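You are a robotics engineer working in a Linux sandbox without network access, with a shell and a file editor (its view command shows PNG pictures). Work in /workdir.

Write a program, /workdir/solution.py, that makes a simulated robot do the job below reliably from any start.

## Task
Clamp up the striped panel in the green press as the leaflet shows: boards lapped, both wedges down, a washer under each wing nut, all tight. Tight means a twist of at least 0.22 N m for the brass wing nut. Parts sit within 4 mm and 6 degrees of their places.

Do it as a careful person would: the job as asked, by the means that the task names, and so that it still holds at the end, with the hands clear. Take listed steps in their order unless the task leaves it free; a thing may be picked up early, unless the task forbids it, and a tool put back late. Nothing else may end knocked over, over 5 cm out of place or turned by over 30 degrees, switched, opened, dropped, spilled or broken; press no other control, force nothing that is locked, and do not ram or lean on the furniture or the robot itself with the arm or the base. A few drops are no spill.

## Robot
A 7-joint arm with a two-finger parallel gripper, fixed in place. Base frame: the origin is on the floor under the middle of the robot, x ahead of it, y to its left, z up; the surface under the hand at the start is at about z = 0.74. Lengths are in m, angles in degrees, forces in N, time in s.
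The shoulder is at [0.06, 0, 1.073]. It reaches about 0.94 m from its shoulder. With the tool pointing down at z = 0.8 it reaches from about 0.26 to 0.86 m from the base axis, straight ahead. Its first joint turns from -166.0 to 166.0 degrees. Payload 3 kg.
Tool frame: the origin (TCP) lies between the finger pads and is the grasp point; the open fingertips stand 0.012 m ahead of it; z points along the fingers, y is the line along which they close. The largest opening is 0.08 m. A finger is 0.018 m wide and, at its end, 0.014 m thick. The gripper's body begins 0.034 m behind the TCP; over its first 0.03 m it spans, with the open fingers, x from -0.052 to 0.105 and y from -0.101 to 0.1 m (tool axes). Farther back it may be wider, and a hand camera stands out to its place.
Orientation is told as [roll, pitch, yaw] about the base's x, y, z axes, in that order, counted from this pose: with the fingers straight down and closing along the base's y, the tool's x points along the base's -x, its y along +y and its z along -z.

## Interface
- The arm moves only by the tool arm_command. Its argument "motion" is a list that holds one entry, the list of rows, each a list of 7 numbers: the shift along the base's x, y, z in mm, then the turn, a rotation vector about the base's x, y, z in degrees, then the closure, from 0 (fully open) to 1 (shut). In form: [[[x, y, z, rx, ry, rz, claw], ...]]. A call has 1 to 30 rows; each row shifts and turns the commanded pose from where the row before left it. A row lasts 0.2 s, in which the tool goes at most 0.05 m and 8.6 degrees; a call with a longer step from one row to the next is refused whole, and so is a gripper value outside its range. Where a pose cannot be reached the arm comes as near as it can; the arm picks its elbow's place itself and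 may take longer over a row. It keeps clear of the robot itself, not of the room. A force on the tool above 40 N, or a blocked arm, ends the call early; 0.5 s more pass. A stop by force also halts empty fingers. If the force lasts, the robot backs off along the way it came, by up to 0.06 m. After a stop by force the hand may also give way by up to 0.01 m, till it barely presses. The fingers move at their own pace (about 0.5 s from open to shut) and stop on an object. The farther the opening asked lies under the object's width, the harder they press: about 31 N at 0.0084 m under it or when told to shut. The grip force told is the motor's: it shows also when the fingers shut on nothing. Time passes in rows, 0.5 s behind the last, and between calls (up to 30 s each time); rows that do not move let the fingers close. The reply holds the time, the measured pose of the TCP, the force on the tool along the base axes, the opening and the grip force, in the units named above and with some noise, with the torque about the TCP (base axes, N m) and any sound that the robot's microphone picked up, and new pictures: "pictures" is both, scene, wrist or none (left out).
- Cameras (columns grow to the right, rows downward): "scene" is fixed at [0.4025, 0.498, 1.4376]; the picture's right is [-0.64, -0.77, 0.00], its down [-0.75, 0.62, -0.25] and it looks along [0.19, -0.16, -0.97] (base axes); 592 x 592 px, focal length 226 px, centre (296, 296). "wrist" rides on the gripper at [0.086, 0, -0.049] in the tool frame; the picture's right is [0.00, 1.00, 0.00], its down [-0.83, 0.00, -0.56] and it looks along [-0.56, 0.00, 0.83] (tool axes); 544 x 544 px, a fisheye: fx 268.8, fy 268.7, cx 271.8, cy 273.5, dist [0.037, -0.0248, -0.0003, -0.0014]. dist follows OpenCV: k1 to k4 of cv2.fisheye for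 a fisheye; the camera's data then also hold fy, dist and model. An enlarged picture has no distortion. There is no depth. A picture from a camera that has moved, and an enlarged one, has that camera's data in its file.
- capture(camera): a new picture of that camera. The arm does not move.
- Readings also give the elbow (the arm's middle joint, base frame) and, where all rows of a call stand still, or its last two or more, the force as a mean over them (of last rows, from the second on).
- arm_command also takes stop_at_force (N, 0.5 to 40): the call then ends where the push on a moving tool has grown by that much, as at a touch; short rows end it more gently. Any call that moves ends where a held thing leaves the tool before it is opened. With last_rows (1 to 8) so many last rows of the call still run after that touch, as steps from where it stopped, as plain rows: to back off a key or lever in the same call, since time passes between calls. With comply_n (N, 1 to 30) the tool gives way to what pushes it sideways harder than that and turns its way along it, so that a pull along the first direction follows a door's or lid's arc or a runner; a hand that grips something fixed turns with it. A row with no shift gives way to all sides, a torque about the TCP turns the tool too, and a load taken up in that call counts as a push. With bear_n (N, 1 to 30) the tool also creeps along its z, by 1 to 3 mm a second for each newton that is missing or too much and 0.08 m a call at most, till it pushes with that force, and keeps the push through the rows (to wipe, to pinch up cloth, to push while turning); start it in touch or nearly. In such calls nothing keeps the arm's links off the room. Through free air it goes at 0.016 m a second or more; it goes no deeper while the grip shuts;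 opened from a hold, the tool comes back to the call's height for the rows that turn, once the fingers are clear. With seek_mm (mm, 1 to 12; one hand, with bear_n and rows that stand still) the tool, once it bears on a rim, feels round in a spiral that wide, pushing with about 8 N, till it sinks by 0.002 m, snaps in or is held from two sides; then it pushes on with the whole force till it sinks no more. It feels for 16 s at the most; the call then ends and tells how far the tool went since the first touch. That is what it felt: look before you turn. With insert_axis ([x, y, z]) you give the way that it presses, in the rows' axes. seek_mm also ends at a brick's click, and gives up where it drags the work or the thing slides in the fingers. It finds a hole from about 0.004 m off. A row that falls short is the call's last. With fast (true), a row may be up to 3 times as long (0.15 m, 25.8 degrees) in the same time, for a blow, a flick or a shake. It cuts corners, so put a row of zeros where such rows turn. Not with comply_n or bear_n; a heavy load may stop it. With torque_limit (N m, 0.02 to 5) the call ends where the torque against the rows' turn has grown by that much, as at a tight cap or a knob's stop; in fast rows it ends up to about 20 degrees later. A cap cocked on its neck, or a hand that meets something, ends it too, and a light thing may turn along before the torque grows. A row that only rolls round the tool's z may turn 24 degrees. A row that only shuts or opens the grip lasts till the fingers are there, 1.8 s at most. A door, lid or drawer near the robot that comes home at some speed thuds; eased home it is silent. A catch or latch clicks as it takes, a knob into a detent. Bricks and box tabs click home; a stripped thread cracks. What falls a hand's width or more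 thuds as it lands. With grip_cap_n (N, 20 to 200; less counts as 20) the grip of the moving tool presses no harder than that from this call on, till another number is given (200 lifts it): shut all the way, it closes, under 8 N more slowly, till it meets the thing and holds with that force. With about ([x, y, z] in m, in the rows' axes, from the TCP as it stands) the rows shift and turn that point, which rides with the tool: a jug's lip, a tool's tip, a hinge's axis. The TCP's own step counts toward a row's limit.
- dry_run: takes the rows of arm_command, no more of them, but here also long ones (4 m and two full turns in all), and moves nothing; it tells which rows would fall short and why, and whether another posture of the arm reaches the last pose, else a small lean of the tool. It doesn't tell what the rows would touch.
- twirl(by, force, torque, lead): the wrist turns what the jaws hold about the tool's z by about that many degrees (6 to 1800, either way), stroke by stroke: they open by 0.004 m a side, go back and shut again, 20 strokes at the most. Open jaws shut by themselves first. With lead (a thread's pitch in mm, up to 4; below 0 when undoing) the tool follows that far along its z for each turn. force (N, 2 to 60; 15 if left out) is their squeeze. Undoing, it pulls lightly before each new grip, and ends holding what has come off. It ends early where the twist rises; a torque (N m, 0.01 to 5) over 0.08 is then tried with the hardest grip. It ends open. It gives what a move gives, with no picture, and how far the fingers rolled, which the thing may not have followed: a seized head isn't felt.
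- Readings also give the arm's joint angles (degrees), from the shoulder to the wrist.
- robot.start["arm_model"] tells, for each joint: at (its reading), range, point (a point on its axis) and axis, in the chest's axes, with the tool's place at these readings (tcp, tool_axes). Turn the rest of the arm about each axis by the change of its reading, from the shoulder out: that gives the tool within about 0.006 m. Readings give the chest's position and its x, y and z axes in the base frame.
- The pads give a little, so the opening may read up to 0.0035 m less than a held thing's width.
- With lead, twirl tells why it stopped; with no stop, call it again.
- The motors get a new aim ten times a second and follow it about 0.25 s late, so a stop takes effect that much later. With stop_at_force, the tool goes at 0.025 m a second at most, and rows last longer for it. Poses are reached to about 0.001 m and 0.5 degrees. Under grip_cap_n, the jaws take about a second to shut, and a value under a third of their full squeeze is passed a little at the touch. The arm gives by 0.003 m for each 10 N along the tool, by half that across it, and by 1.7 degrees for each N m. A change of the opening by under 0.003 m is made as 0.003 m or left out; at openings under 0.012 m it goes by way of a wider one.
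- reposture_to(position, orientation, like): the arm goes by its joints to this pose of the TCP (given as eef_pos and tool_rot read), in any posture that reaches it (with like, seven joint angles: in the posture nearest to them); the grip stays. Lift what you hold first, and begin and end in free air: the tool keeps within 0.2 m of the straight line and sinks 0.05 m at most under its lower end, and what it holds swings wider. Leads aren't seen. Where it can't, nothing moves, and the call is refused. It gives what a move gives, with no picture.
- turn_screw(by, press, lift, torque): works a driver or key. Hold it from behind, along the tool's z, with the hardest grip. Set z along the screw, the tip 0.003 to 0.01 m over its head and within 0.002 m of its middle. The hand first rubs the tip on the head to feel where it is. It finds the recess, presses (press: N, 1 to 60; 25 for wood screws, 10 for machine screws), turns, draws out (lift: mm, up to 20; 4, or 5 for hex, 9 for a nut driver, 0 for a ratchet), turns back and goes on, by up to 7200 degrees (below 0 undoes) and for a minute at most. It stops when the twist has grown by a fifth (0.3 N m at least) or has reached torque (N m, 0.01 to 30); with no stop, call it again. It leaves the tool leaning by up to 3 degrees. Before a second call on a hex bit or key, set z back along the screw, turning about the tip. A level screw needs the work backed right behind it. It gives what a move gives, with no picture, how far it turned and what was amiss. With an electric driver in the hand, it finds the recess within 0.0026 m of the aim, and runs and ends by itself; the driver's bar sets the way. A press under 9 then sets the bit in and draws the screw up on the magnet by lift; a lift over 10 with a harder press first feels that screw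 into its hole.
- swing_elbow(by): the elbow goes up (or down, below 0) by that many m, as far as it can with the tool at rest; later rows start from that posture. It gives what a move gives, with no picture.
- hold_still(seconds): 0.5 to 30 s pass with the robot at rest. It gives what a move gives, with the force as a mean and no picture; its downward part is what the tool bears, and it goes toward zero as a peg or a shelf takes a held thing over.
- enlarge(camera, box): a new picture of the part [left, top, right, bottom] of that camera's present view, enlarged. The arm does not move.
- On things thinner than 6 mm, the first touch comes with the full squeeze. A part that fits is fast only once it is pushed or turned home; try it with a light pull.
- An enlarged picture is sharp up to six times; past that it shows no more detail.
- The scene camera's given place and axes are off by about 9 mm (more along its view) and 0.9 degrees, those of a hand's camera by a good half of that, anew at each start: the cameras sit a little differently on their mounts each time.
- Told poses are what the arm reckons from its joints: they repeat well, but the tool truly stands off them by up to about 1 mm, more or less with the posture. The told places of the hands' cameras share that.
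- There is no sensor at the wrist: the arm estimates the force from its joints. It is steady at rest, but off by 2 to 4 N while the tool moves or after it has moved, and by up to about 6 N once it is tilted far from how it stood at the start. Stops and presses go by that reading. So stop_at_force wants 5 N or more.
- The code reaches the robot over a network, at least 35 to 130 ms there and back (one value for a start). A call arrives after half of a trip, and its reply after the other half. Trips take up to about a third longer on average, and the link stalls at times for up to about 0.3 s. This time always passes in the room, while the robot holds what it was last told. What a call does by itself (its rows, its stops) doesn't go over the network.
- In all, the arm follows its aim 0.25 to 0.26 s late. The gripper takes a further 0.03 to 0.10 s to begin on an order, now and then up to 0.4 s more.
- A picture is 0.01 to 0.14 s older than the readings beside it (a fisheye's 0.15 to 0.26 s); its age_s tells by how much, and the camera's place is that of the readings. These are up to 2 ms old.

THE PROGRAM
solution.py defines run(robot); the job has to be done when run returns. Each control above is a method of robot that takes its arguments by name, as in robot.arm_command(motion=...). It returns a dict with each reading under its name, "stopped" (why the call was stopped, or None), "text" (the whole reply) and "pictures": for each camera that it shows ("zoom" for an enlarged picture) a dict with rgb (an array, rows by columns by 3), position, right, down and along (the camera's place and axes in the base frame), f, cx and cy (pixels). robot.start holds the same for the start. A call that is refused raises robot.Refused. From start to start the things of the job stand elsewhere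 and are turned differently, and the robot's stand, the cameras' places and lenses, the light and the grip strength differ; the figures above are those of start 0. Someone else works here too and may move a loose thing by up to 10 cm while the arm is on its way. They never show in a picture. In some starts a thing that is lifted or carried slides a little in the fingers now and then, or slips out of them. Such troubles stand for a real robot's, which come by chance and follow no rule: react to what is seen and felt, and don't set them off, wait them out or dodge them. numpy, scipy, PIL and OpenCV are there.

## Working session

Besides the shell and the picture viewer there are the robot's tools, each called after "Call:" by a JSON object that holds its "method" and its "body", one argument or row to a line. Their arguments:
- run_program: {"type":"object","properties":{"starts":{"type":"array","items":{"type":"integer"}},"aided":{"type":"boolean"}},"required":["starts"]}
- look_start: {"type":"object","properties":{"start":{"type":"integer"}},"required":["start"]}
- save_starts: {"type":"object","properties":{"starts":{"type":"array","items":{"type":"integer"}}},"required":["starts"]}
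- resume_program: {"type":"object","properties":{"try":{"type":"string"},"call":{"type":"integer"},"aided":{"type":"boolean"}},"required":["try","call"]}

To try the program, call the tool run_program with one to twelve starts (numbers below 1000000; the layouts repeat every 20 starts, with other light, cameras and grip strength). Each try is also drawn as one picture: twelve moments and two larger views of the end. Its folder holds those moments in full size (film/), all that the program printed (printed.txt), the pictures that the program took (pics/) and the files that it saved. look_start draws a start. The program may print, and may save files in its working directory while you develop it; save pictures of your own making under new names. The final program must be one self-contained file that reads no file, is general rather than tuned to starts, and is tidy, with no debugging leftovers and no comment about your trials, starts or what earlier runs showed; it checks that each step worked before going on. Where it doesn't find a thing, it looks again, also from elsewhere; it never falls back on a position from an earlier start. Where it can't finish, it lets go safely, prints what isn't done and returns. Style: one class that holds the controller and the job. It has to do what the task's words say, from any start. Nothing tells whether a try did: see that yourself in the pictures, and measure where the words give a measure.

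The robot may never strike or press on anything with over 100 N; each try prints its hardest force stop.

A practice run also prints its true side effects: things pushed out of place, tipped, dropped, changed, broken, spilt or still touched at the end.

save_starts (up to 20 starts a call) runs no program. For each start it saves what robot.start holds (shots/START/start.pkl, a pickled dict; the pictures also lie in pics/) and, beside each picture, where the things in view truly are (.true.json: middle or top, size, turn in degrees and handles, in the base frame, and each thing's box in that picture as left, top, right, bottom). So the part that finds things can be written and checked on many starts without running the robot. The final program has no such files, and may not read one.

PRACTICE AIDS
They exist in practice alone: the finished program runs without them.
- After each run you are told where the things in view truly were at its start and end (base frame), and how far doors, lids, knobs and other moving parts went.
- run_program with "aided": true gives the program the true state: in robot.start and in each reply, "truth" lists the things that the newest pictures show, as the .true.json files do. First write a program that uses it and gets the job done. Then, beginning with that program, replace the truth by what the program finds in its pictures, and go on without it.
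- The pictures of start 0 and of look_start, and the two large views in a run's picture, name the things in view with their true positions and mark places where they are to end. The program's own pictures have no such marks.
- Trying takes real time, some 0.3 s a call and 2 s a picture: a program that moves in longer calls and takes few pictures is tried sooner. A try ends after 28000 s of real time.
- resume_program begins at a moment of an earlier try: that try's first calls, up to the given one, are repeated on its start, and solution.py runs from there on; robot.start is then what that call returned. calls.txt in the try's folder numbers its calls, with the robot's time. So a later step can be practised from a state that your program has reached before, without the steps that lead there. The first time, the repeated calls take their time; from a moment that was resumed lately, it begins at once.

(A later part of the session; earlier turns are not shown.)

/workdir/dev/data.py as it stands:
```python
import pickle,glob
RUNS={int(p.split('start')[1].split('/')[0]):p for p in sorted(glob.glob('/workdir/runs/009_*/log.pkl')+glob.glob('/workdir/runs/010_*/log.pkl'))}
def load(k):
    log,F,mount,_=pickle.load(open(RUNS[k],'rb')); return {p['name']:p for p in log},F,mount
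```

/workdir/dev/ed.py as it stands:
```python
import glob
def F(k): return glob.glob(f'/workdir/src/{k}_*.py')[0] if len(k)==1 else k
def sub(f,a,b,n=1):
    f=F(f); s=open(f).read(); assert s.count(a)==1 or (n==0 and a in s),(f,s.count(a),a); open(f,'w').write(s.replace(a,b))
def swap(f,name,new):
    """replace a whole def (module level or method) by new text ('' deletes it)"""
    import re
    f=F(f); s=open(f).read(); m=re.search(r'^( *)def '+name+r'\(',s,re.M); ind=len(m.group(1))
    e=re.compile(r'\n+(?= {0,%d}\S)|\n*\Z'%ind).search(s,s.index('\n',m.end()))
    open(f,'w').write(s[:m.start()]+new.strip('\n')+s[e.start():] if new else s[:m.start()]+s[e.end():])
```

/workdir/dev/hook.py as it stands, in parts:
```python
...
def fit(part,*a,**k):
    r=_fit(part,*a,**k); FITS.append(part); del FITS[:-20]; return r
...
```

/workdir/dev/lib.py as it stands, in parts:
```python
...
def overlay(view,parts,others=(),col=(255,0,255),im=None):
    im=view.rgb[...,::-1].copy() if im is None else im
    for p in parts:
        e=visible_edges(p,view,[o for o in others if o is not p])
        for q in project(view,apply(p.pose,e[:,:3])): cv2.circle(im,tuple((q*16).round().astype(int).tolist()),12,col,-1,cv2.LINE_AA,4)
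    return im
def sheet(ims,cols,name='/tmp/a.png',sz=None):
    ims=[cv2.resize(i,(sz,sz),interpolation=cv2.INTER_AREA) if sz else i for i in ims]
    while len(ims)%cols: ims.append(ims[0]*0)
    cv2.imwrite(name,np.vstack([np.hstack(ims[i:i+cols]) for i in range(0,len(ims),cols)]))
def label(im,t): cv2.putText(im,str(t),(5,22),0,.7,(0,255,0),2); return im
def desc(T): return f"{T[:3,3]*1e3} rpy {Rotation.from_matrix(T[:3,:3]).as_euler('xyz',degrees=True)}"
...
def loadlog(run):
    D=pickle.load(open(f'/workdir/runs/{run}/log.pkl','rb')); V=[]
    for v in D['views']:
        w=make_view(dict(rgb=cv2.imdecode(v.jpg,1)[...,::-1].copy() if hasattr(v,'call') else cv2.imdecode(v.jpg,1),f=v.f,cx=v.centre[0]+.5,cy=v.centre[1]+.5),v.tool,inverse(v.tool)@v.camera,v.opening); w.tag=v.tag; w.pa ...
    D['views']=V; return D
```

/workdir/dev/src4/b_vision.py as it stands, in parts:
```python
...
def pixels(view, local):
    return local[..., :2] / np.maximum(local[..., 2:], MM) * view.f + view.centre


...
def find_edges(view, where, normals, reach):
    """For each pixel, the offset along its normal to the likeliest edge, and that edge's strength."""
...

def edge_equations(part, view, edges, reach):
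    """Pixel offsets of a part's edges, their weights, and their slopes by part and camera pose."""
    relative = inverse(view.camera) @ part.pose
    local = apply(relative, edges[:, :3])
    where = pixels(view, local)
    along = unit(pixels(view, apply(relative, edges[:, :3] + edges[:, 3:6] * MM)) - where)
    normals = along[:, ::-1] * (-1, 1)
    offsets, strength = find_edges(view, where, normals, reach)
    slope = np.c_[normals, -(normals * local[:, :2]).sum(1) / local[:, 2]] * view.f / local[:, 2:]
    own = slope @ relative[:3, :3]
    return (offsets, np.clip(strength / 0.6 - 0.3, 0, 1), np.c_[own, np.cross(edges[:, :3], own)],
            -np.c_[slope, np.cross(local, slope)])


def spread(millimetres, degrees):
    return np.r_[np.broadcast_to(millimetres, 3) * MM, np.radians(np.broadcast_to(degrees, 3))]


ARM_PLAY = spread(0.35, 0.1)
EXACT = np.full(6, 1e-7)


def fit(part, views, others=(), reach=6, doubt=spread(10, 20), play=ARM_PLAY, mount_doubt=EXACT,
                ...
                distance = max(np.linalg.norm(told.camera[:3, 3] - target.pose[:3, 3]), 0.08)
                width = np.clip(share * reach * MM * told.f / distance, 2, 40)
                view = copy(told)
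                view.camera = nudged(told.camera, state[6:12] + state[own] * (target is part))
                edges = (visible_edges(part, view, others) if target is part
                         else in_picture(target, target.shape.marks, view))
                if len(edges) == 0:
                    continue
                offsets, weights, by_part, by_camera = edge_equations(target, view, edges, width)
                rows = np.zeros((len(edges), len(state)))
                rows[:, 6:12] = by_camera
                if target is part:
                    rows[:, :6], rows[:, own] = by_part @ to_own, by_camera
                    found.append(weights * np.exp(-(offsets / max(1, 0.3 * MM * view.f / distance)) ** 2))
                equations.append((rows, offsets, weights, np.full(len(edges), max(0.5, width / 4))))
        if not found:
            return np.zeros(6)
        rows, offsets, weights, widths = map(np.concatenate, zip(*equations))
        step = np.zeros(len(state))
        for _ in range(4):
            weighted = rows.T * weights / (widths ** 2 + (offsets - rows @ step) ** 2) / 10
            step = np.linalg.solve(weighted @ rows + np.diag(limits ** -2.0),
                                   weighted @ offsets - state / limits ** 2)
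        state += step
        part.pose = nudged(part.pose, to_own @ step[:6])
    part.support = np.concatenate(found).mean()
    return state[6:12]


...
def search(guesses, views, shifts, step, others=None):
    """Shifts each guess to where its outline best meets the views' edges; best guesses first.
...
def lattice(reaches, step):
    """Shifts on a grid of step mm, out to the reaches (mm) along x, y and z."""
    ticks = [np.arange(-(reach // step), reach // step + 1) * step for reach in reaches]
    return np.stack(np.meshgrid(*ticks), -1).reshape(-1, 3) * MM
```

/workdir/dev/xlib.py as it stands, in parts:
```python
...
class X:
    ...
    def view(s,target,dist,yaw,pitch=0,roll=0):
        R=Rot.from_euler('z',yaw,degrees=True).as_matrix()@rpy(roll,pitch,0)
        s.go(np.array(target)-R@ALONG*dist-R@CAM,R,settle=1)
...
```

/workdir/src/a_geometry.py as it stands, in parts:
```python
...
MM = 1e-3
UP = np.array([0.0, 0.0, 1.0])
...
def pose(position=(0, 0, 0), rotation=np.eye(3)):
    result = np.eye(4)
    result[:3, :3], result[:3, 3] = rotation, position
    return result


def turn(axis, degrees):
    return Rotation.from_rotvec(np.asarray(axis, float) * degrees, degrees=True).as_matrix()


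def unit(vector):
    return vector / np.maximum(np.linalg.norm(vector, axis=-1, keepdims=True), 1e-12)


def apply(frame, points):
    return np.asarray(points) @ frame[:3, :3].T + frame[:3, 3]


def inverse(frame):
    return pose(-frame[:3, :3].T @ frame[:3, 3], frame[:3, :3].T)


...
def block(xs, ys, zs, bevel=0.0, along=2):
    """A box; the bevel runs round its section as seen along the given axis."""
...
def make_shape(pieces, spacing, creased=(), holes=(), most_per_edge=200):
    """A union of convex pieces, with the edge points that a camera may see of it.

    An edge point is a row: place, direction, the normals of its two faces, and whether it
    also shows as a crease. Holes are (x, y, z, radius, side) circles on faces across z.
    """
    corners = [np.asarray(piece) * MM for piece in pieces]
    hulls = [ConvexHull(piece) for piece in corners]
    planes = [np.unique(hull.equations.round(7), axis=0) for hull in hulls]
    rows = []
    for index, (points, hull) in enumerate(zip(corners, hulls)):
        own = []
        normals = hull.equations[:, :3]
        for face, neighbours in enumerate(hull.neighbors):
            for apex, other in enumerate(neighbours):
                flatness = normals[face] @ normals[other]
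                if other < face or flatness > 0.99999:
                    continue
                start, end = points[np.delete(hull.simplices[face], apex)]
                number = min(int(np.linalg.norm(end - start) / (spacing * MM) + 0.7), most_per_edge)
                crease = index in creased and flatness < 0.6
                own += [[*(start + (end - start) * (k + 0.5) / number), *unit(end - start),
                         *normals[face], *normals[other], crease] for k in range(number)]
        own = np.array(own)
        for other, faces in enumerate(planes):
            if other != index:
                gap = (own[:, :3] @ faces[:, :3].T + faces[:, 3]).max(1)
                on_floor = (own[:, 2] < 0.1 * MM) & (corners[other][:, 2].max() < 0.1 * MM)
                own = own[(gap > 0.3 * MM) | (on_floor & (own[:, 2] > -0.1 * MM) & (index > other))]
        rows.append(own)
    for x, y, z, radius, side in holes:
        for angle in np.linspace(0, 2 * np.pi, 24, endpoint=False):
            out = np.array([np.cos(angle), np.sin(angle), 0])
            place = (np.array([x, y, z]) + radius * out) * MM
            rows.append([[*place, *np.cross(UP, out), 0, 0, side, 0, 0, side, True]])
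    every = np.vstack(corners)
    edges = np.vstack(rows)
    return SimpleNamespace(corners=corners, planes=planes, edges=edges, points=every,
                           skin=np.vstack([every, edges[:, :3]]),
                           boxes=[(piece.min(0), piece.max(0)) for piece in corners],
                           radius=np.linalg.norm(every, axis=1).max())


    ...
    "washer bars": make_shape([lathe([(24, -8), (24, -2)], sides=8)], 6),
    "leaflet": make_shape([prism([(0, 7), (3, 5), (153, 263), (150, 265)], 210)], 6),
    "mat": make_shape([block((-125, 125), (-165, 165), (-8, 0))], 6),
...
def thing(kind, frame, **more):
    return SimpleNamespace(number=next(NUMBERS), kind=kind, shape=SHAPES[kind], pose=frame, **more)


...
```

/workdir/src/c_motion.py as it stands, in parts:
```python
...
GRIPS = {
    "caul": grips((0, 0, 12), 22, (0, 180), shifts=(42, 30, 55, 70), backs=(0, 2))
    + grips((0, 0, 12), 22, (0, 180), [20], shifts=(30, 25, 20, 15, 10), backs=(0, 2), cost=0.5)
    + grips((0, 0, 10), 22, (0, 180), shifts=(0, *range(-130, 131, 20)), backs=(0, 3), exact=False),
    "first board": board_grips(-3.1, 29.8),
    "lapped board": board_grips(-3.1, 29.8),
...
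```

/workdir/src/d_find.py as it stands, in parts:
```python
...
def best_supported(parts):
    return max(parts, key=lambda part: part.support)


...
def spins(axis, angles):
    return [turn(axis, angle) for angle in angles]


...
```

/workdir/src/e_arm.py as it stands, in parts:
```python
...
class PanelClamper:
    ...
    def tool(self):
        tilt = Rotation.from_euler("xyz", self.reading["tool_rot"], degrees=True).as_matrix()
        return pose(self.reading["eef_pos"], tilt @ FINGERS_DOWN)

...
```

View /tmp/a.png

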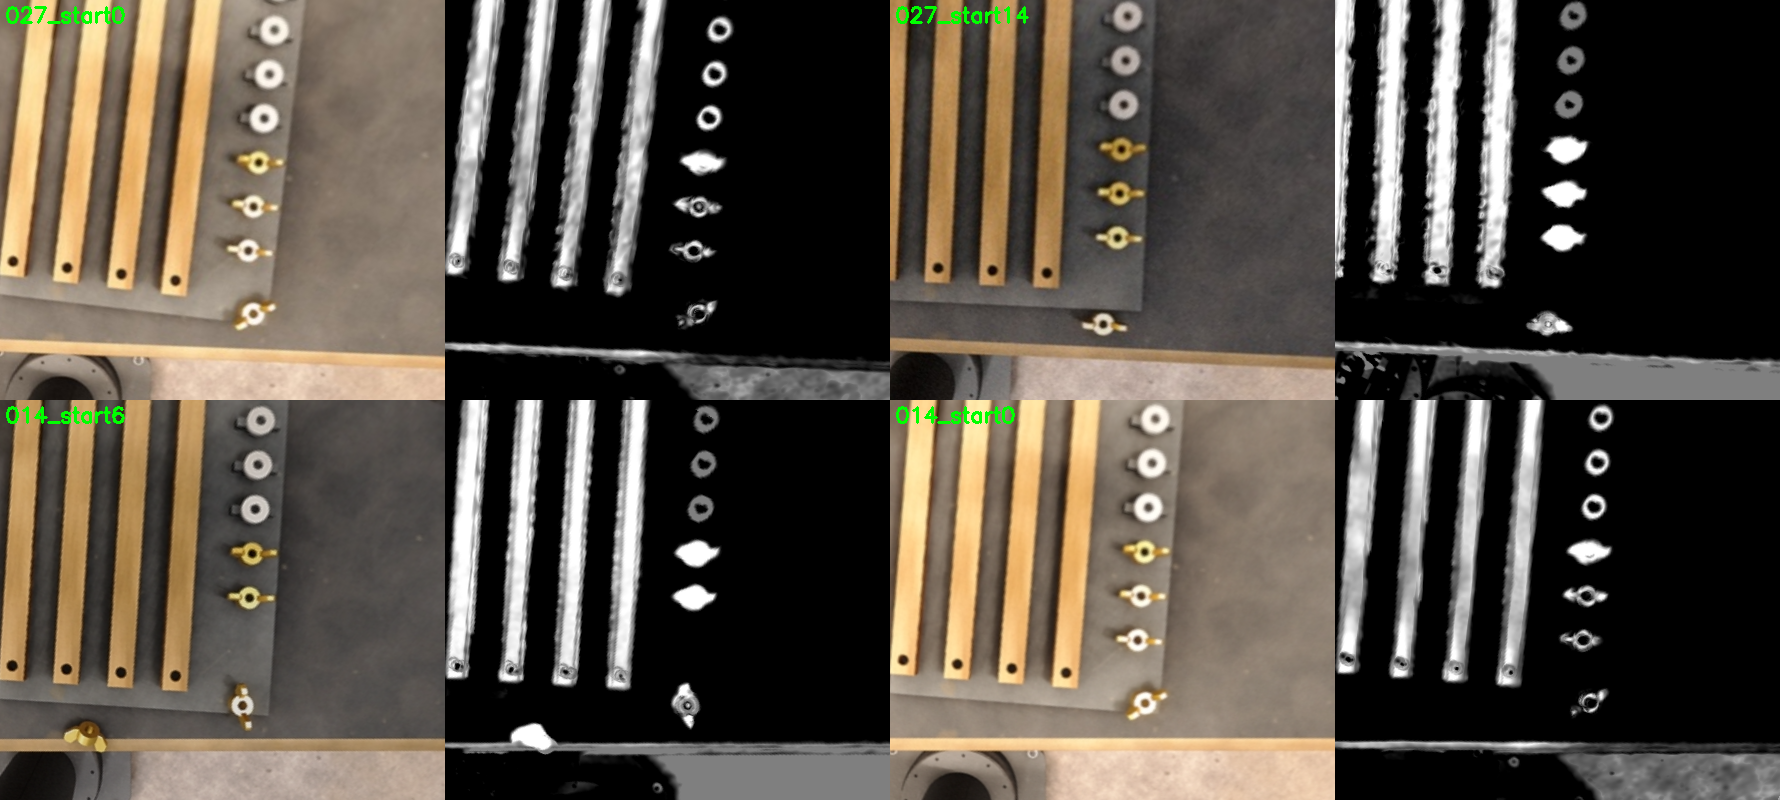

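```bash
cd /workdir && python3 - <<'E'
exec(open('/workdir/dev/ed.py').read())
# edge lengths
sub('a','''    An edge point is a row: place, direction, the normals of its two faces, and whether it
    also shows as a crease. Holes are (x, y, z, radius, side) circles on faces across z.''','''    An edge point is a row: place, direction, the normals of its two faces, whether it also shows as
    a crease, and the length (mm) it stands for. Holes are (x, y, z, radius, side) circles across z.''')
sub('a','''                number = min(int(np.linalg.norm(end - start) / (spacing * MM) + 0.7), most_per_edge)
''','''                length = np.linalg.norm(end - start) / MM
                number = min(int(length / spacing + 0.7), most_per_edge)
''')
sub('a','*normals[other], crease] for k','*normals[other], crease, length / number] for k')
sub('a','0, 0, side, 0, 0, side, True]])','0, 0, side, 0, 0, side, True, radius * np.pi / 12]])')
sub('a','''    "leaflet": make''','''    "wall": make_shape([block((0, 300), (-900, 900), (0, 900))], 900),
    "leaflet": make''')
swap('b','edge_equations','''
def edge_equations(part, view, edges, reach):
    """For a part's edge points: pixel offsets and lengths, how clear they are, and their slopes
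    by the part's pose and by the camera's."""
    relative = inverse(view.camera) @ part.pose
    local = apply(relative, edges[:, :3])
    where = pixels(view, local)
    along = pixels(view, apply(relative, edges[:, :3] + edges[:, 3:6] * MM)) - where
    normals = unit(along)[:, ::-1] * (-1, 1)
    offsets, strength = find_edges(view, where, normals, reach)
    slope = np.c_[normals, -(normals * local[:, :2]).sum(1) / local[:, 2]] * view.f / local[:, 2:]
    own = slope @ relative[:3, :3]
    return (offsets, np.linalg.norm(along, axis=1) * edges[:, 13], np.clip(strength / 0.6 - 0.3, 0, 1),
            np.c_[own, np.cross(edges[:, :3], own)], -np.c_[slope, np.cross(local, slope)])
''')
sub('b','''                offsets, weights, by_part, by_camera = edge_equations(target, view, edges, width)
''','''                offsets, lengths, weights, by_part, by_camera = edge_equations(target, view, edges, width)
''')
sub('b','''                    found.append(weights * np.exp(-(offsets / max(1, 0.3 * MM * view.f / distance)) ** 2))
''','''                    near = np.exp(-(offsets / max(1, 0.3 * MM * view.f / distance)) ** 2)
                    found.append((weights * near, lengths))
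''')
sub('b','''    part.support = np.concatenate(found).mean()
''','''    hits, lengths = map(np.concatenate, zip(*found))
    part.support = np.average(hits, weights=lengths ** LW + 1e-9)
''')
sub('b','EXACT = np.full(6, 1e-7)\n','EXACT = np.full(6, 1e-7)\nLW = 0.7\n')
E
cat > /tmp/t2.py <<'E'
exec(open('/workdir/dev/lib.py').read())
for run in ['027_start0','027_start14']:
  D=loadlog(run); V={v.call:v for v in D['views']}
  prior=None
  for v in D['views']:
    if v.tag=='again': prior=None
    if v.tag=='hand' and v.parts and v.parts[0].kind!='press':
        p=v.parts[0]; axes=v.tool[:3,:3]
        if prior is None:
            ih=inverse(v.tool)@p.pose
            prior=inverse(min((g for g in GRIPS[p.kind] if g.exact and g.pitch==0),key=lambda g:np.abs(ih@g.pose-np.eye(4))[:3,3]@(1,1,.1)+np.abs(ih@g.pose-np.eye(4))[:3,:3].sum()*.01).pose)
        out=[]
        for LW in (0,.7,1):
            kept=thing(p.kind,v.tool@prior)
            fit(kept, [v], reach=2.5, doubt=spread((2, 0.3, 0.35), (0.3, 1.5, 0.3)), play=EXACT, axes=axes)
            guesses = [thing(p.kind, v.tool @ pose(rotation=spin) @ prior) for spin in spins((0, 1, 0), range(-24, 25, 3))]
            slid = search(guesses, [v], lattice((12, 0, 9), 1.5) @ axes.T, 1.5, others=())[:3]
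            for g in slid: fit(g, [v], reach=2.5, doubt=spread((4, 0.3, 4), (0.3, 5, 0.3)), play=EXACT, axes=axes)
            b=best_supported(slid); d=inverse(v.tool)@b.pose@inverse(prior)
            out.append('%.2f %.2f (%5.1f %5.1f %5.1f)'%(kept.support,b.support,d[0,3]*1e3,d[2,3]*1e3,np.degrees(np.arcsin(d[0,2]))))
        print(run[-7:],v.call,p.kind[:5],' | '.join(out))
E
python3 /tmp/t2.py
```

```text
_start0 188 caul 0.76 0.74 (  0.5   0.0  -0.5) | 0.81 0.79 (  0.5   0.0  -0.5) | 0.84 0.82 (  0.5   0.0  -0.5)
_start0 191 caul 0.77 0.79 (  0.2   0.5   0.3) | 0.73 0.75 (  0.2   0.5   0.3) | 0.70 0.72 (  0.2   0.5   0.3)
_start0 212 caul 0.62 0.64 ( -0.0  -1.0   0.0) | 0.62 0.68 ( -0.0  -1.0   0.0) | 0.63 0.70 ( -0.0  -1.0   0.0)
_start0 215 caul 0.75 0.75 ( -0.3  -1.5   0.3) | 0.70 0.72 ( -0.3  -1.5   0.3) | 0.67 0.70 ( -0.3  -1.5   0.3)
_start0 236 first 0.55 0.45 ( -0.6   1.6   1.2) | 0.55 0.40 ( -0.6   1.6   1.2) | 0.56 0.37 ( -0.6   1.6   1.2)
_start0 239 first 0.42 0.57 (  8.5  12.0 -28.0) | 0.45 0.45 ( 12.6  -1.3 -19.6) | 0.47 0.41 ( 12.6  -1.3 -19.6)
_start0 242 first 0.11 0.70 (  2.7   1.8 -14.9) | 0.09 0.56 (  2.7   1.8 -14.9) | 0.08 0.49 (  2.7   1.8 -14.9)
_start0 245 first 0.13 0.63 (  2.8   1.4 -12.6) | 0.12 0.61 (  2.8   1.4 -12.7) | 0.12 0.58 (  2.8   1.4 -12.7)
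_start0 251 first 0.21 0.73 (  2.3   1.9 -11.2) | 0.19 0.61 (  2.3   1.9 -11.2) | 0.19 0.56 (  2.3   1.9 -11.2)
_start0 274 first 0.55 0.52 (  8.8  -6.0  -8.7) | 0.57 0.40 (  8.8  -6.0  -8.7) | 0.56 0.35 (  8.8  -6.0  -8.7)
_start0 277 first 0.57 0.50 (  7.9  -7.3 -11.5) | 0.56 0.49 (  3.5  -0.2   1.7) | 0.54 0.47 (  3.4  -0.1   1.3)
_start0 298 lappe 0.47 0.58 (  7.5  -0.6  -7.4) | 0.52 0.47 (  7.7  -1.2  -2.8) | 0.55 0.45 (  7.7  -1.2  -2.8)
_start0 301 lappe 0.51 0.54 (  6.5  -5.3 -10.6) | 0.57 0.47 (  5.3  -1.5  -3.5) | 0.60 0.44 (  5.3  -1.5  -3.5)
_start0 304 lappe 0.39 0.75 (  5.3  -3.1 -11.3) | 0.40 0.72 (  2.5   1.1  -4.9) | 0.39 0.74 (  2.5   1.1  -4.9)
_start0 316 lappe 0.22 0.50 (  1.1   1.9  -7.2) | 0.21 0.53 (  1.3   1.2  -7.1) | 0.19 0.52 (  1.3   1.2  -7.1)
_start0 338 lappe 0.27 0.80 (  1.9  -1.7  -1.4) | 0.37 0.61 (  1.9  -1.7  -1.4) | 0.39 0.54 (  1.9  -1.7  -1.4)
_start0 341 lappe 0.06 0.82 ( -4.9  -1.5  -7.4) | 0.11 0.76 ( -4.9  -1.5  -7.4) | 0.14 0.73 ( -4.9  -1.5  -7.4)
_start0 450 lappe 0.23 0.47 ( -7.6   8.3 -11.7) | 0.38 0.35 ( -7.6   8.3 -11.7) | 0.42 0.29 ( -7.6   8.3 -11.7)
_start0 453 lappe 0.21 0.77 (  3.7   5.1 -11.3) | 0.21 0.52 (  3.7   5.1 -11.3) | 0.19 0.44 (  3.7   5.1 -11.3)
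_start0 465 lappe 0.19 0.74 ( -3.3   0.3 -17.0) | 0.19 0.57 ( -3.3   0.3 -17.0) | 0.16 0.52 ( -3.3   0.3 -17.0)
_start0 468 lappe 0.18 0.67 ( -2.9   1.1 -16.5) | 0.19 0.56 ( -2.9   1.1 -16.5) | 0.17 0.52 ( -2.9   1.1 -16.5)
_start0 480 lappe 0.18 0.43 ( -3.6   5.0  -8.4) | 0.18 0.36 ( -3.6   5.0  -8.4) | 0.17 0.31 ( -3.6   5.0  -8.4)
_start0 483 lappe 0.18 0.70 (  4.9   8.5 -10.0) | 0.18 0.44 ( -3.7   5.4 -14.3) | 0.17 0.38 ( -3.7   5.4 -14.3)
_start0 497 lappe 0.03 0.74 (-11.3  -4.5 -23.2) | 0.05 0.68 (-11.3  -4.5 -23.2) | 0.05 0.65 (-11.3  -4.5 -23.2)
_start0 519 lappe 0.25 0.80 (  1.7  -0.7  -1.6) | 0.39 0.60 (  1.7  -0.7  -1.6) | 0.43 0.52 (  1.7  -0.7  -1.6)
_start0 522 lappe 0.15 0.27 (  0.0 -11.3  14.7) | 0.10 0.31 (  0.0 -11.3  14.7) | 0.09 0.29 (  1.5  -6.3  23.6)
_start0 534 lappe 0.04 0.49 (-12.2  -1.9  -9.8) | 0.05 0.43 (-12.2  -1.9  -9.8) | 0.05 0.40 (-12.2  -1.9  -9.8)
start14 200 caul 0.63 0.62 ( -0.1  -0.0  -1.3) | 0.72 0.64 ( -0.1  -0.0  -1.3) | 0.75 0.63 ( -0.1  -0.0  -1.3)
start14 203 caul 0.76 0.78 ( -0.1   0.7  -0.5) | 0.80 0.82 ( -0.1   0.7  -0.5) | 0.82 0.84 ( -0.1   0.7  -0.5)
start14 224 caul 0.61 0.88 ( -0.9   1.4   2.4) | 0.56 0.87 ( -0.9   1.4   2.4) | 0.52 0.86 ( -0.9   1.4   2.4)
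start14 227 caul 0.62 0.74 ( -1.0   1.8   2.3) | 0.61 0.80 ( -1.0   1.8   2.3) | 0.60 0.82 ( -1.0   1.8   2.3)
start14 248 first 0.63 0.62 ( -0.8   0.4   0.2) | 0.63 0.57 ( -0.8   0.4   0.2) | 0.64 0.56 ( -0.8   0.4   0.2)
start14 251 first 0.46 0.77 (  9.0  10.5 -26.1) | 0.49 0.47 (  9.0  10.5 -26.1) | 0.52 0.36 (  9.0  10.5 -26.1)
start14 254 first 0.11 0.47 (  2.3   0.8 -12.7) | 0.09 0.49 (  2.3   0.8 -12.7) | 0.08 0.49 (  2.3   0.8 -12.7)
start14 257 first 0.13 0.43 (  1.9   1.6  -8.1) | 0.12 0.46 (  1.9   1.6  -8.1) | 0.11 0.46 (  1.9   1.6  -8.1)
start14 263 first 0.57 0.60 (  0.4   2.6   0.9) | 0.50 0.55 (  0.4   2.6   0.9) | 0.50 0.53 (  0.4   2.6   0.9)
start14 287 first 0.36 0.59 (  3.4  -1.2  -9.4) | 0.26 0.44 (  3.4  -1.2  -9.4) | 0.24 0.37 (  3.4  -1.2  -9.4)
start14 290 first 0.40 0.46 (  3.5  -1.5  -9.7) | 0.29 0.51 (  2.8   1.0  -0.4) | 0.25 0.52 (  2.8   1.0  -0.4)
start14 414 lappe 0.50 0.58 (  6.2  -3.2  -7.2) | 0.60 0.37 (  6.2  -3.2  -7.2) | 0.64 0.31 ( 10.6 -10.6  17.7)
start14 417 lappe 0.54 0.75 (  6.0  -3.0  -7.1) | 0.60 0.53 (  6.0  -3.0  -7.1) | 0.62 0.45 (  6.0  -3.0  -7.1)
start14 744 lappe 0.29 0.41 ( 11.8  -1.0  -1.0) | 0.44 0.49 ( 11.8  -1.0  -1.0) | 0.50 0.49 ( 11.8  -1.0  -1.0)
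start14 747 lappe 0.47 0.47 ( -0.8  -0.5   3.3) | 0.47 0.55 ( -0.8  -0.5   3.3) | 0.46 0.58 ( -0.8  -0.5   3.3)
start14 759 lappe 0.10 0.35 ( -1.5  -1.7   3.3) | 0.16 0.45 ( -1.5  -1.7   3.3) | 0.18 0.50 ( -1.5  -1.7   3.3)
start14 762 lappe 0.10 0.56 ( 10.1  11.6 -15.3) | 0.11 0.33 ( 10.1  11.6 -15.3) | 0.11 0.25 ( 10.1  11.6 -15.3)
start14 765 lappe 0.16 0.48 (  1.2   1.3 -22.4) | 0.16 0.37 (  0.0   4.4  -9.2) | 0.15 0.34 (  0.0   4.4  -9.2)
start14 768 lappe 0.14 0.51 ( -0.9   4.1 -22.6) | 0.16 0.48 (  1.4  -0.2  -9.0) | 0.16 0.51 (  1.4  -0.2  -9.0)
start14 780 lappe 0.19 0.59 (  1.6  -2.6 -24.1) | 0.18 0.51 (  1.3  -1.6  -8.0) | 0.18 0.53 (  1.3  -1.6  -8.0)
start14 783 lappe 0.23 0.50 (  1.3  -1.2  -7.4) | 0.27 0.56 (  1.3  -1.2  -7.4) | 0.27 0.58 (  1.3  -1.2  -7.4)
```

```bash
cd /workdir && cat > /tmp/t3.py <<'E'
exec(open('/workdir/dev/lib.py').read())
ims=[]
for run,calls in [('027_start0',{298:(-8,-90),338:(-8,-90),450:(-25,-90),236:(40,90)}),('027_start14',{744:(-8,-90),287:(-8,-90)})]:
  D=loadlog(run); V={v.call:v for v in D['views']}
  for c,(y,yaw) in calls.items():
    v=V[c]; p=v.parts[0]; axes=v.tool[:3,:3]
    prior=inverse(pose(np.array([-3.1,y,14.2])*MM,turn(UP,yaw)@turn((1,0,0),180)))
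    kept=thing(p.kind,v.tool@prior)
    fit(kept, [v], reach=2.5, doubt=spread((2, 0.3, 0.35), (0.3, 1.5, 0.3)), play=EXACT, axes=axes)
    print(c,desc(inverse(v.tool)@kept.pose@inverse(prior)),kept.support)
    ims.append(label(overlay(v,[kept]),c))
sheet(ims,3)
E
python3 /tmp/t3.py
```

```text
298 [-0.22 -0.12  0.26] rpy [-0.06 -0.15  0.01] 0.5231022285503933
338 [ 0.16 -0.04 -0.09] rpy [-0.06  0.72  0.02] 0.5820550148603506
450 [-0.    0.02 -0.12] rpy [-0.1   0.15 -0.05] 0.4682478812628437
236 [-0.07 -0.11  0.18] rpy [-0.06 -0.3   0.05] 0.5518720673185257
744 [-0.69 -0.05 -0.25] rpy [-0.    0.55  0.13] 0.27137743310533746
287 [0.19 0.01 0.19] rpy [-0.07 -0.07  0.07] 0.26316448483055443
```

View /tmp/a.png

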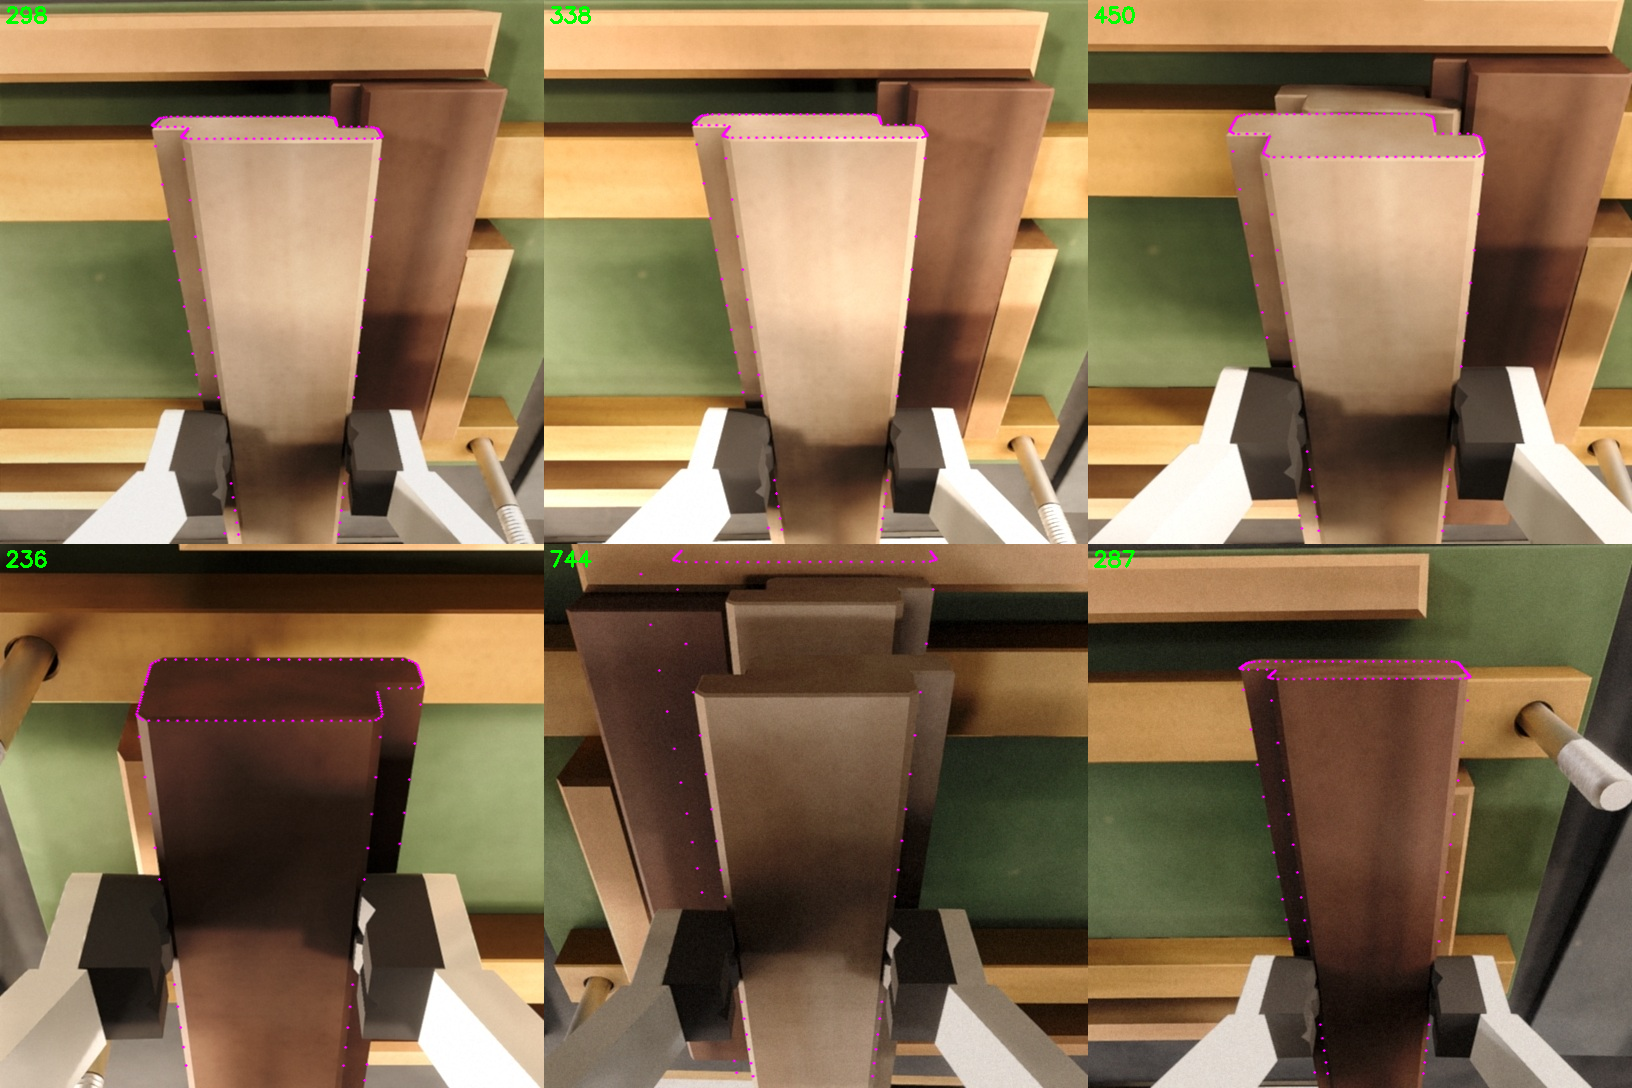

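```bash
cd /workdir && cat > /tmp/t3.py <<'E'
exec(open('/workdir/dev/lib.py').read())
import collections
R=collections.defaultdict(list)
for run in ['027_start0','027_start14']:
  D=loadlog(run)
  for n in D['notes']:
    V=[v for v in D['views'] if v.tag==n['tag']][:3]; oth=[thing(*o) for o in n['others']]; s=[]
    for LW in (0,.5,1):
        p=thing(n['kind'],n['pose']); fit(p,V,oth,reach=1); s.append(p.support)
    R[n['name'],n['support']>.42].append(s)
for k in sorted(R):
    a=np.array(R[k]); print(k,len(a),'min',a.min(0),'mean',a.mean(0),'top',np.sort(a,0)[-3:].T.round(2).tolist())
E
python3 /tmp/t3.py; grep -v extra runs/027_start14/printed.txt | sed 's/(the readings are from after the stop); the commanded pose is now the measured one//' | grep -v -E 'press moved' | cut -c1-150 | awk '/\[305\]/,/\[470\]/' | head -42
```

```text
('board', np.False_) 39 min [0. 0. 0.] mean [0.16 0.15 0.14] top [[0.31, 0.36, 0.42], [0.31, 0.43, 0.46], [0.34, 0.48, 0.52]]
('board', np.True_) 27 min [0.42 0.4  0.39] mean [0.59 0.59 0.58] top [[0.66, 0.67, 0.99], [0.7, 0.74, 0.99], [0.74, 0.79, 0.99]]
('caul', np.False_) 23 min [0. 0. 0.] mean [0.13 0.13 0.13] top [[0.26, 0.26, 0.39], [0.32, 0.34, 0.36], [0.33, 0.38, 0.39]]
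('caul', np.True_) 8 min [0.41 0.43 0.44] mean [0.63 0.66 0.68] top [[0.71, 0.71, 0.72], [0.73, 0.73, 0.74], [0.74, 0.74, 0.74]]
('nut', np.False_) 10 min [0.1  0.1  0.11] mean [0.16 0.15 0.15] top [[0.19, 0.2, 0.21], [0.18, 0.19, 0.2], [0.17, 0.18, 0.19]]
('nut', np.True_) 7 min [0.65 0.65 0.65] mean [0.71 0.71 0.71] top [[0.72, 0.76, 0.78], [0.73, 0.76, 0.78], [0.73, 0.76, 0.78]]
('washer', np.True_) 8 min [0.87 0.87 0.86] mean [0.9  0.9  0.89] top [[0.92, 0.92, 0.92], [0.92, 0.92, 0.92], [0.92, 0.92, 0.92]]
('wedge', False) 2 min [0. 0. 0.] mean [0. 0. 0.] top [[0.0, 0.0], [0.0, 0.0], [0.0, 0.0]]
('wedge', np.True_) 4 min [0.45 0.45 0.46] mean [0.63 0.63 0.63] top [[0.47, 0.76, 0.85], [0.47, 0.76, 0.84], [0.47, 0.75, 0.84]]
  [305] again [ 0.05  0.01 -0.  ] rot 0.0 sup 0.00
A try with the lapped board failed: the lapped board is no longer where it was.
[316] board27 last board  [-258.16   88.86   -4.27] [  0.3   0.4 176.6] sup 0.17  cpu 1.5 REJECTED
[334] caul28 caul  [-218.46   49.53    8.94] [ 1.6  5.8 90.5] sup 0.16  cpu 0.7 REJECTED
[340] caul29 caul  [ 445.26 -221.11   -2.46] [-67.1  -1.7 176.7] sup 0.27  cpu 1.0 REJECTED
[346] caul30 caul  [ 475.96 -284.      8.6 ] [ -41.2   -5.9 -155. ] sup 0.12  cpu 1.1 REJECTED
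[352] caul31 caul  [ 468.4  -253.08   -9.41] [-50.6  -2.6 155.1] sup 0.05  cpu 1.1 REJECTED
[358] caul32 caul  [-254.32 -217.81  -12.03] [   0.     0.  -107.2] sup 0.00  cpu 0.4 REJECTED
[364] board33 lapped board  [-213.75   75.83   -5.1 ] [ -0.    0.  177.5] sup 0.00  cpu 0.7 REJECTED
[370] board34 lapped board  [207.72   0.04  -9.05] [ 0.7 13.  -2.2] sup 0.19  cpu 2.5 REJECTED
[376] board35 first board  [495.51 242.56  -9.33] [ -1.2  -2.4 -92.9] sup 0.21  cpu 2.2 REJECTED
[382] board36 last board  [ 430.1  -249.98    4.83] [ -16.7   42.1 -138.9] sup 0.08  cpu 2.2 REJECTED
[388] board37 lapped board  [-245.77 -205.21  -13.17] [  0.   -0.  -13.8] sup 0.00  cpu 0.6 REJECTED
  plan lapped board [-402.27   97.3    -5.  ] [ 0.4  0.1 -3.3] grip [-3.1 -8.  14.2] [180.   0. -90.] slack 5.0 drop 6.0 risk 0.8 cost 2.0 to [-51.81 
  [391] again [0. 0. 0.] rot 0.0 sup 0.00
A try with the lapped board failed: the lapped board is no longer where it was.
[403] board38 lapped board  [-402.74   97.39   -4.79] [ 0.5  0.  -3.3] sup 0.63 [1.84 1.11 1.72 1.46] cpu 2.6 
  plan lapped board [-402.74   97.39   -4.79] [ 0.5  0.  -3.3] grip [-3.1 -8.  14.2] [180.   0. -90.] slack 5.0 drop 6.0 risk 0.8 cost 2.0 to [-51.81 
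  [408] again [-0.15 -0.2   0.12] rot 0.1 sup 0.60
  [414] in hand [ 6.04 -0.01 -1.9 ] [ 0.01 -7.03 -0.09] sup [0.5  0.27 0.76 0.28] open 28.6 SLID
  [417] in hand [ 5.78 -0.05 -1.84] [-0.   -7.26  0.04] sup [0.75 0.68 0.76 0.74] open 28.6 
    [426] insert  [-55.32  -3.08  44.16] [-179.7   -7.4  -90.1] [ 0.1 -0.6 -0.5] Tz 0.11 open 28.6
  [429] placed lapped board [-52.5   -0.34  23.62] [-0.1 -0.3  0.2] sup 0.48 NOT OK
[435] board39 last board  [-51.94  -1.52  27.18] [-0.6  0.4  0.2] sup 0.39  cpu 1.6 REJECTED
[453] caul40 caul  [-218.33   48.75    8.38] [ 1.8  6.3 90.4] sup 0.15  cpu 0.7 REJECTED
[459] caul41 caul  [ 444.79 -221.02   -2.73] [-71.1  -2.  176.8] sup 0.24  cpu 0.8 REJECTED
[465] caul42 caul  [ 477.02 -293.7    -6.19] [ -88.6    0.6 -155.1] sup 0.09  cpu 0.9 REJECTED
[471] caul43 caul  [ 470.29 -252.54   10.29] [ 30.6  11.3 158.6] sup 0.06  cpu 0.8 REJECTED
[477] caul44 caul  [-515.21 -197.91  -12.22] [ -0.    0.  175.3] sup 0.00  cpu 0.3 REJECTED
[483] board45 lapped board  [-213.8    75.88   -5.1 ] [ -0.    0.  177.5] sup 0.00  cpu 0.6 REJECTED
[489] board46 lapped board  [199.36  -5.38  -6.52] [  2.6   8.8 179.4] sup 0.19  cpu 1.9 REJECTED
[495] board47 lapped board  [495.31 239.37  -9.95] [ -0.8  -4.3 -93.9] sup 0.23  cpu 1.6 REJECTED
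[501] board48 last board  [ 431.94 -248.26    4.61] [ -15.7   43.7 -135.5] sup 0.09  cpu 1.8 REJECTED
[507] board49 last board  [ 434.38 -299.69   -5.81] [ -4.9   0.3 177.3] sup 0.20  cpu 1.8 REJECTED
A try with the lapped board failed: the lapped board does not sit in its place.
[532] caul50 caul  [-218.49   49.29    9.21] [ 1.6  5.8 90.4] sup 0.16  cpu 0.8 REJECTED
[538] caul51 caul  [ 446.29 -227.49   -9.51] [ 88.9  -0.1 177.4] sup 0.31  cpu 0.9 REJECTED
[544] caul52 caul  [ 475.96 -284.76    8.51] [ -41.3   -6.  -155.4] sup 0.12  cpu 1.0 REJECTED
[550] caul53 caul  [ 466.49 -253.83  -15.17] [-50.   -5.8 153.9] sup 0.05  cpu 1.0 REJECTED
[556] caul54 caul  [-254.41 -217.85  -12.03] [   0.     0.  -107.2] sup 0.00  cpu 0.4 REJECTED
[562] caul55 caul  [ 445.36 -319.89    9.92] [  47.    -5.5 -169.5] sup 0.15  cpu 1.1 REJECTED
[568] caul56 caul  [-515.36 -197.74  -12.22] [ -0.    0.  175.2] sup 0.00  cpu 0.4 REJECTED
```

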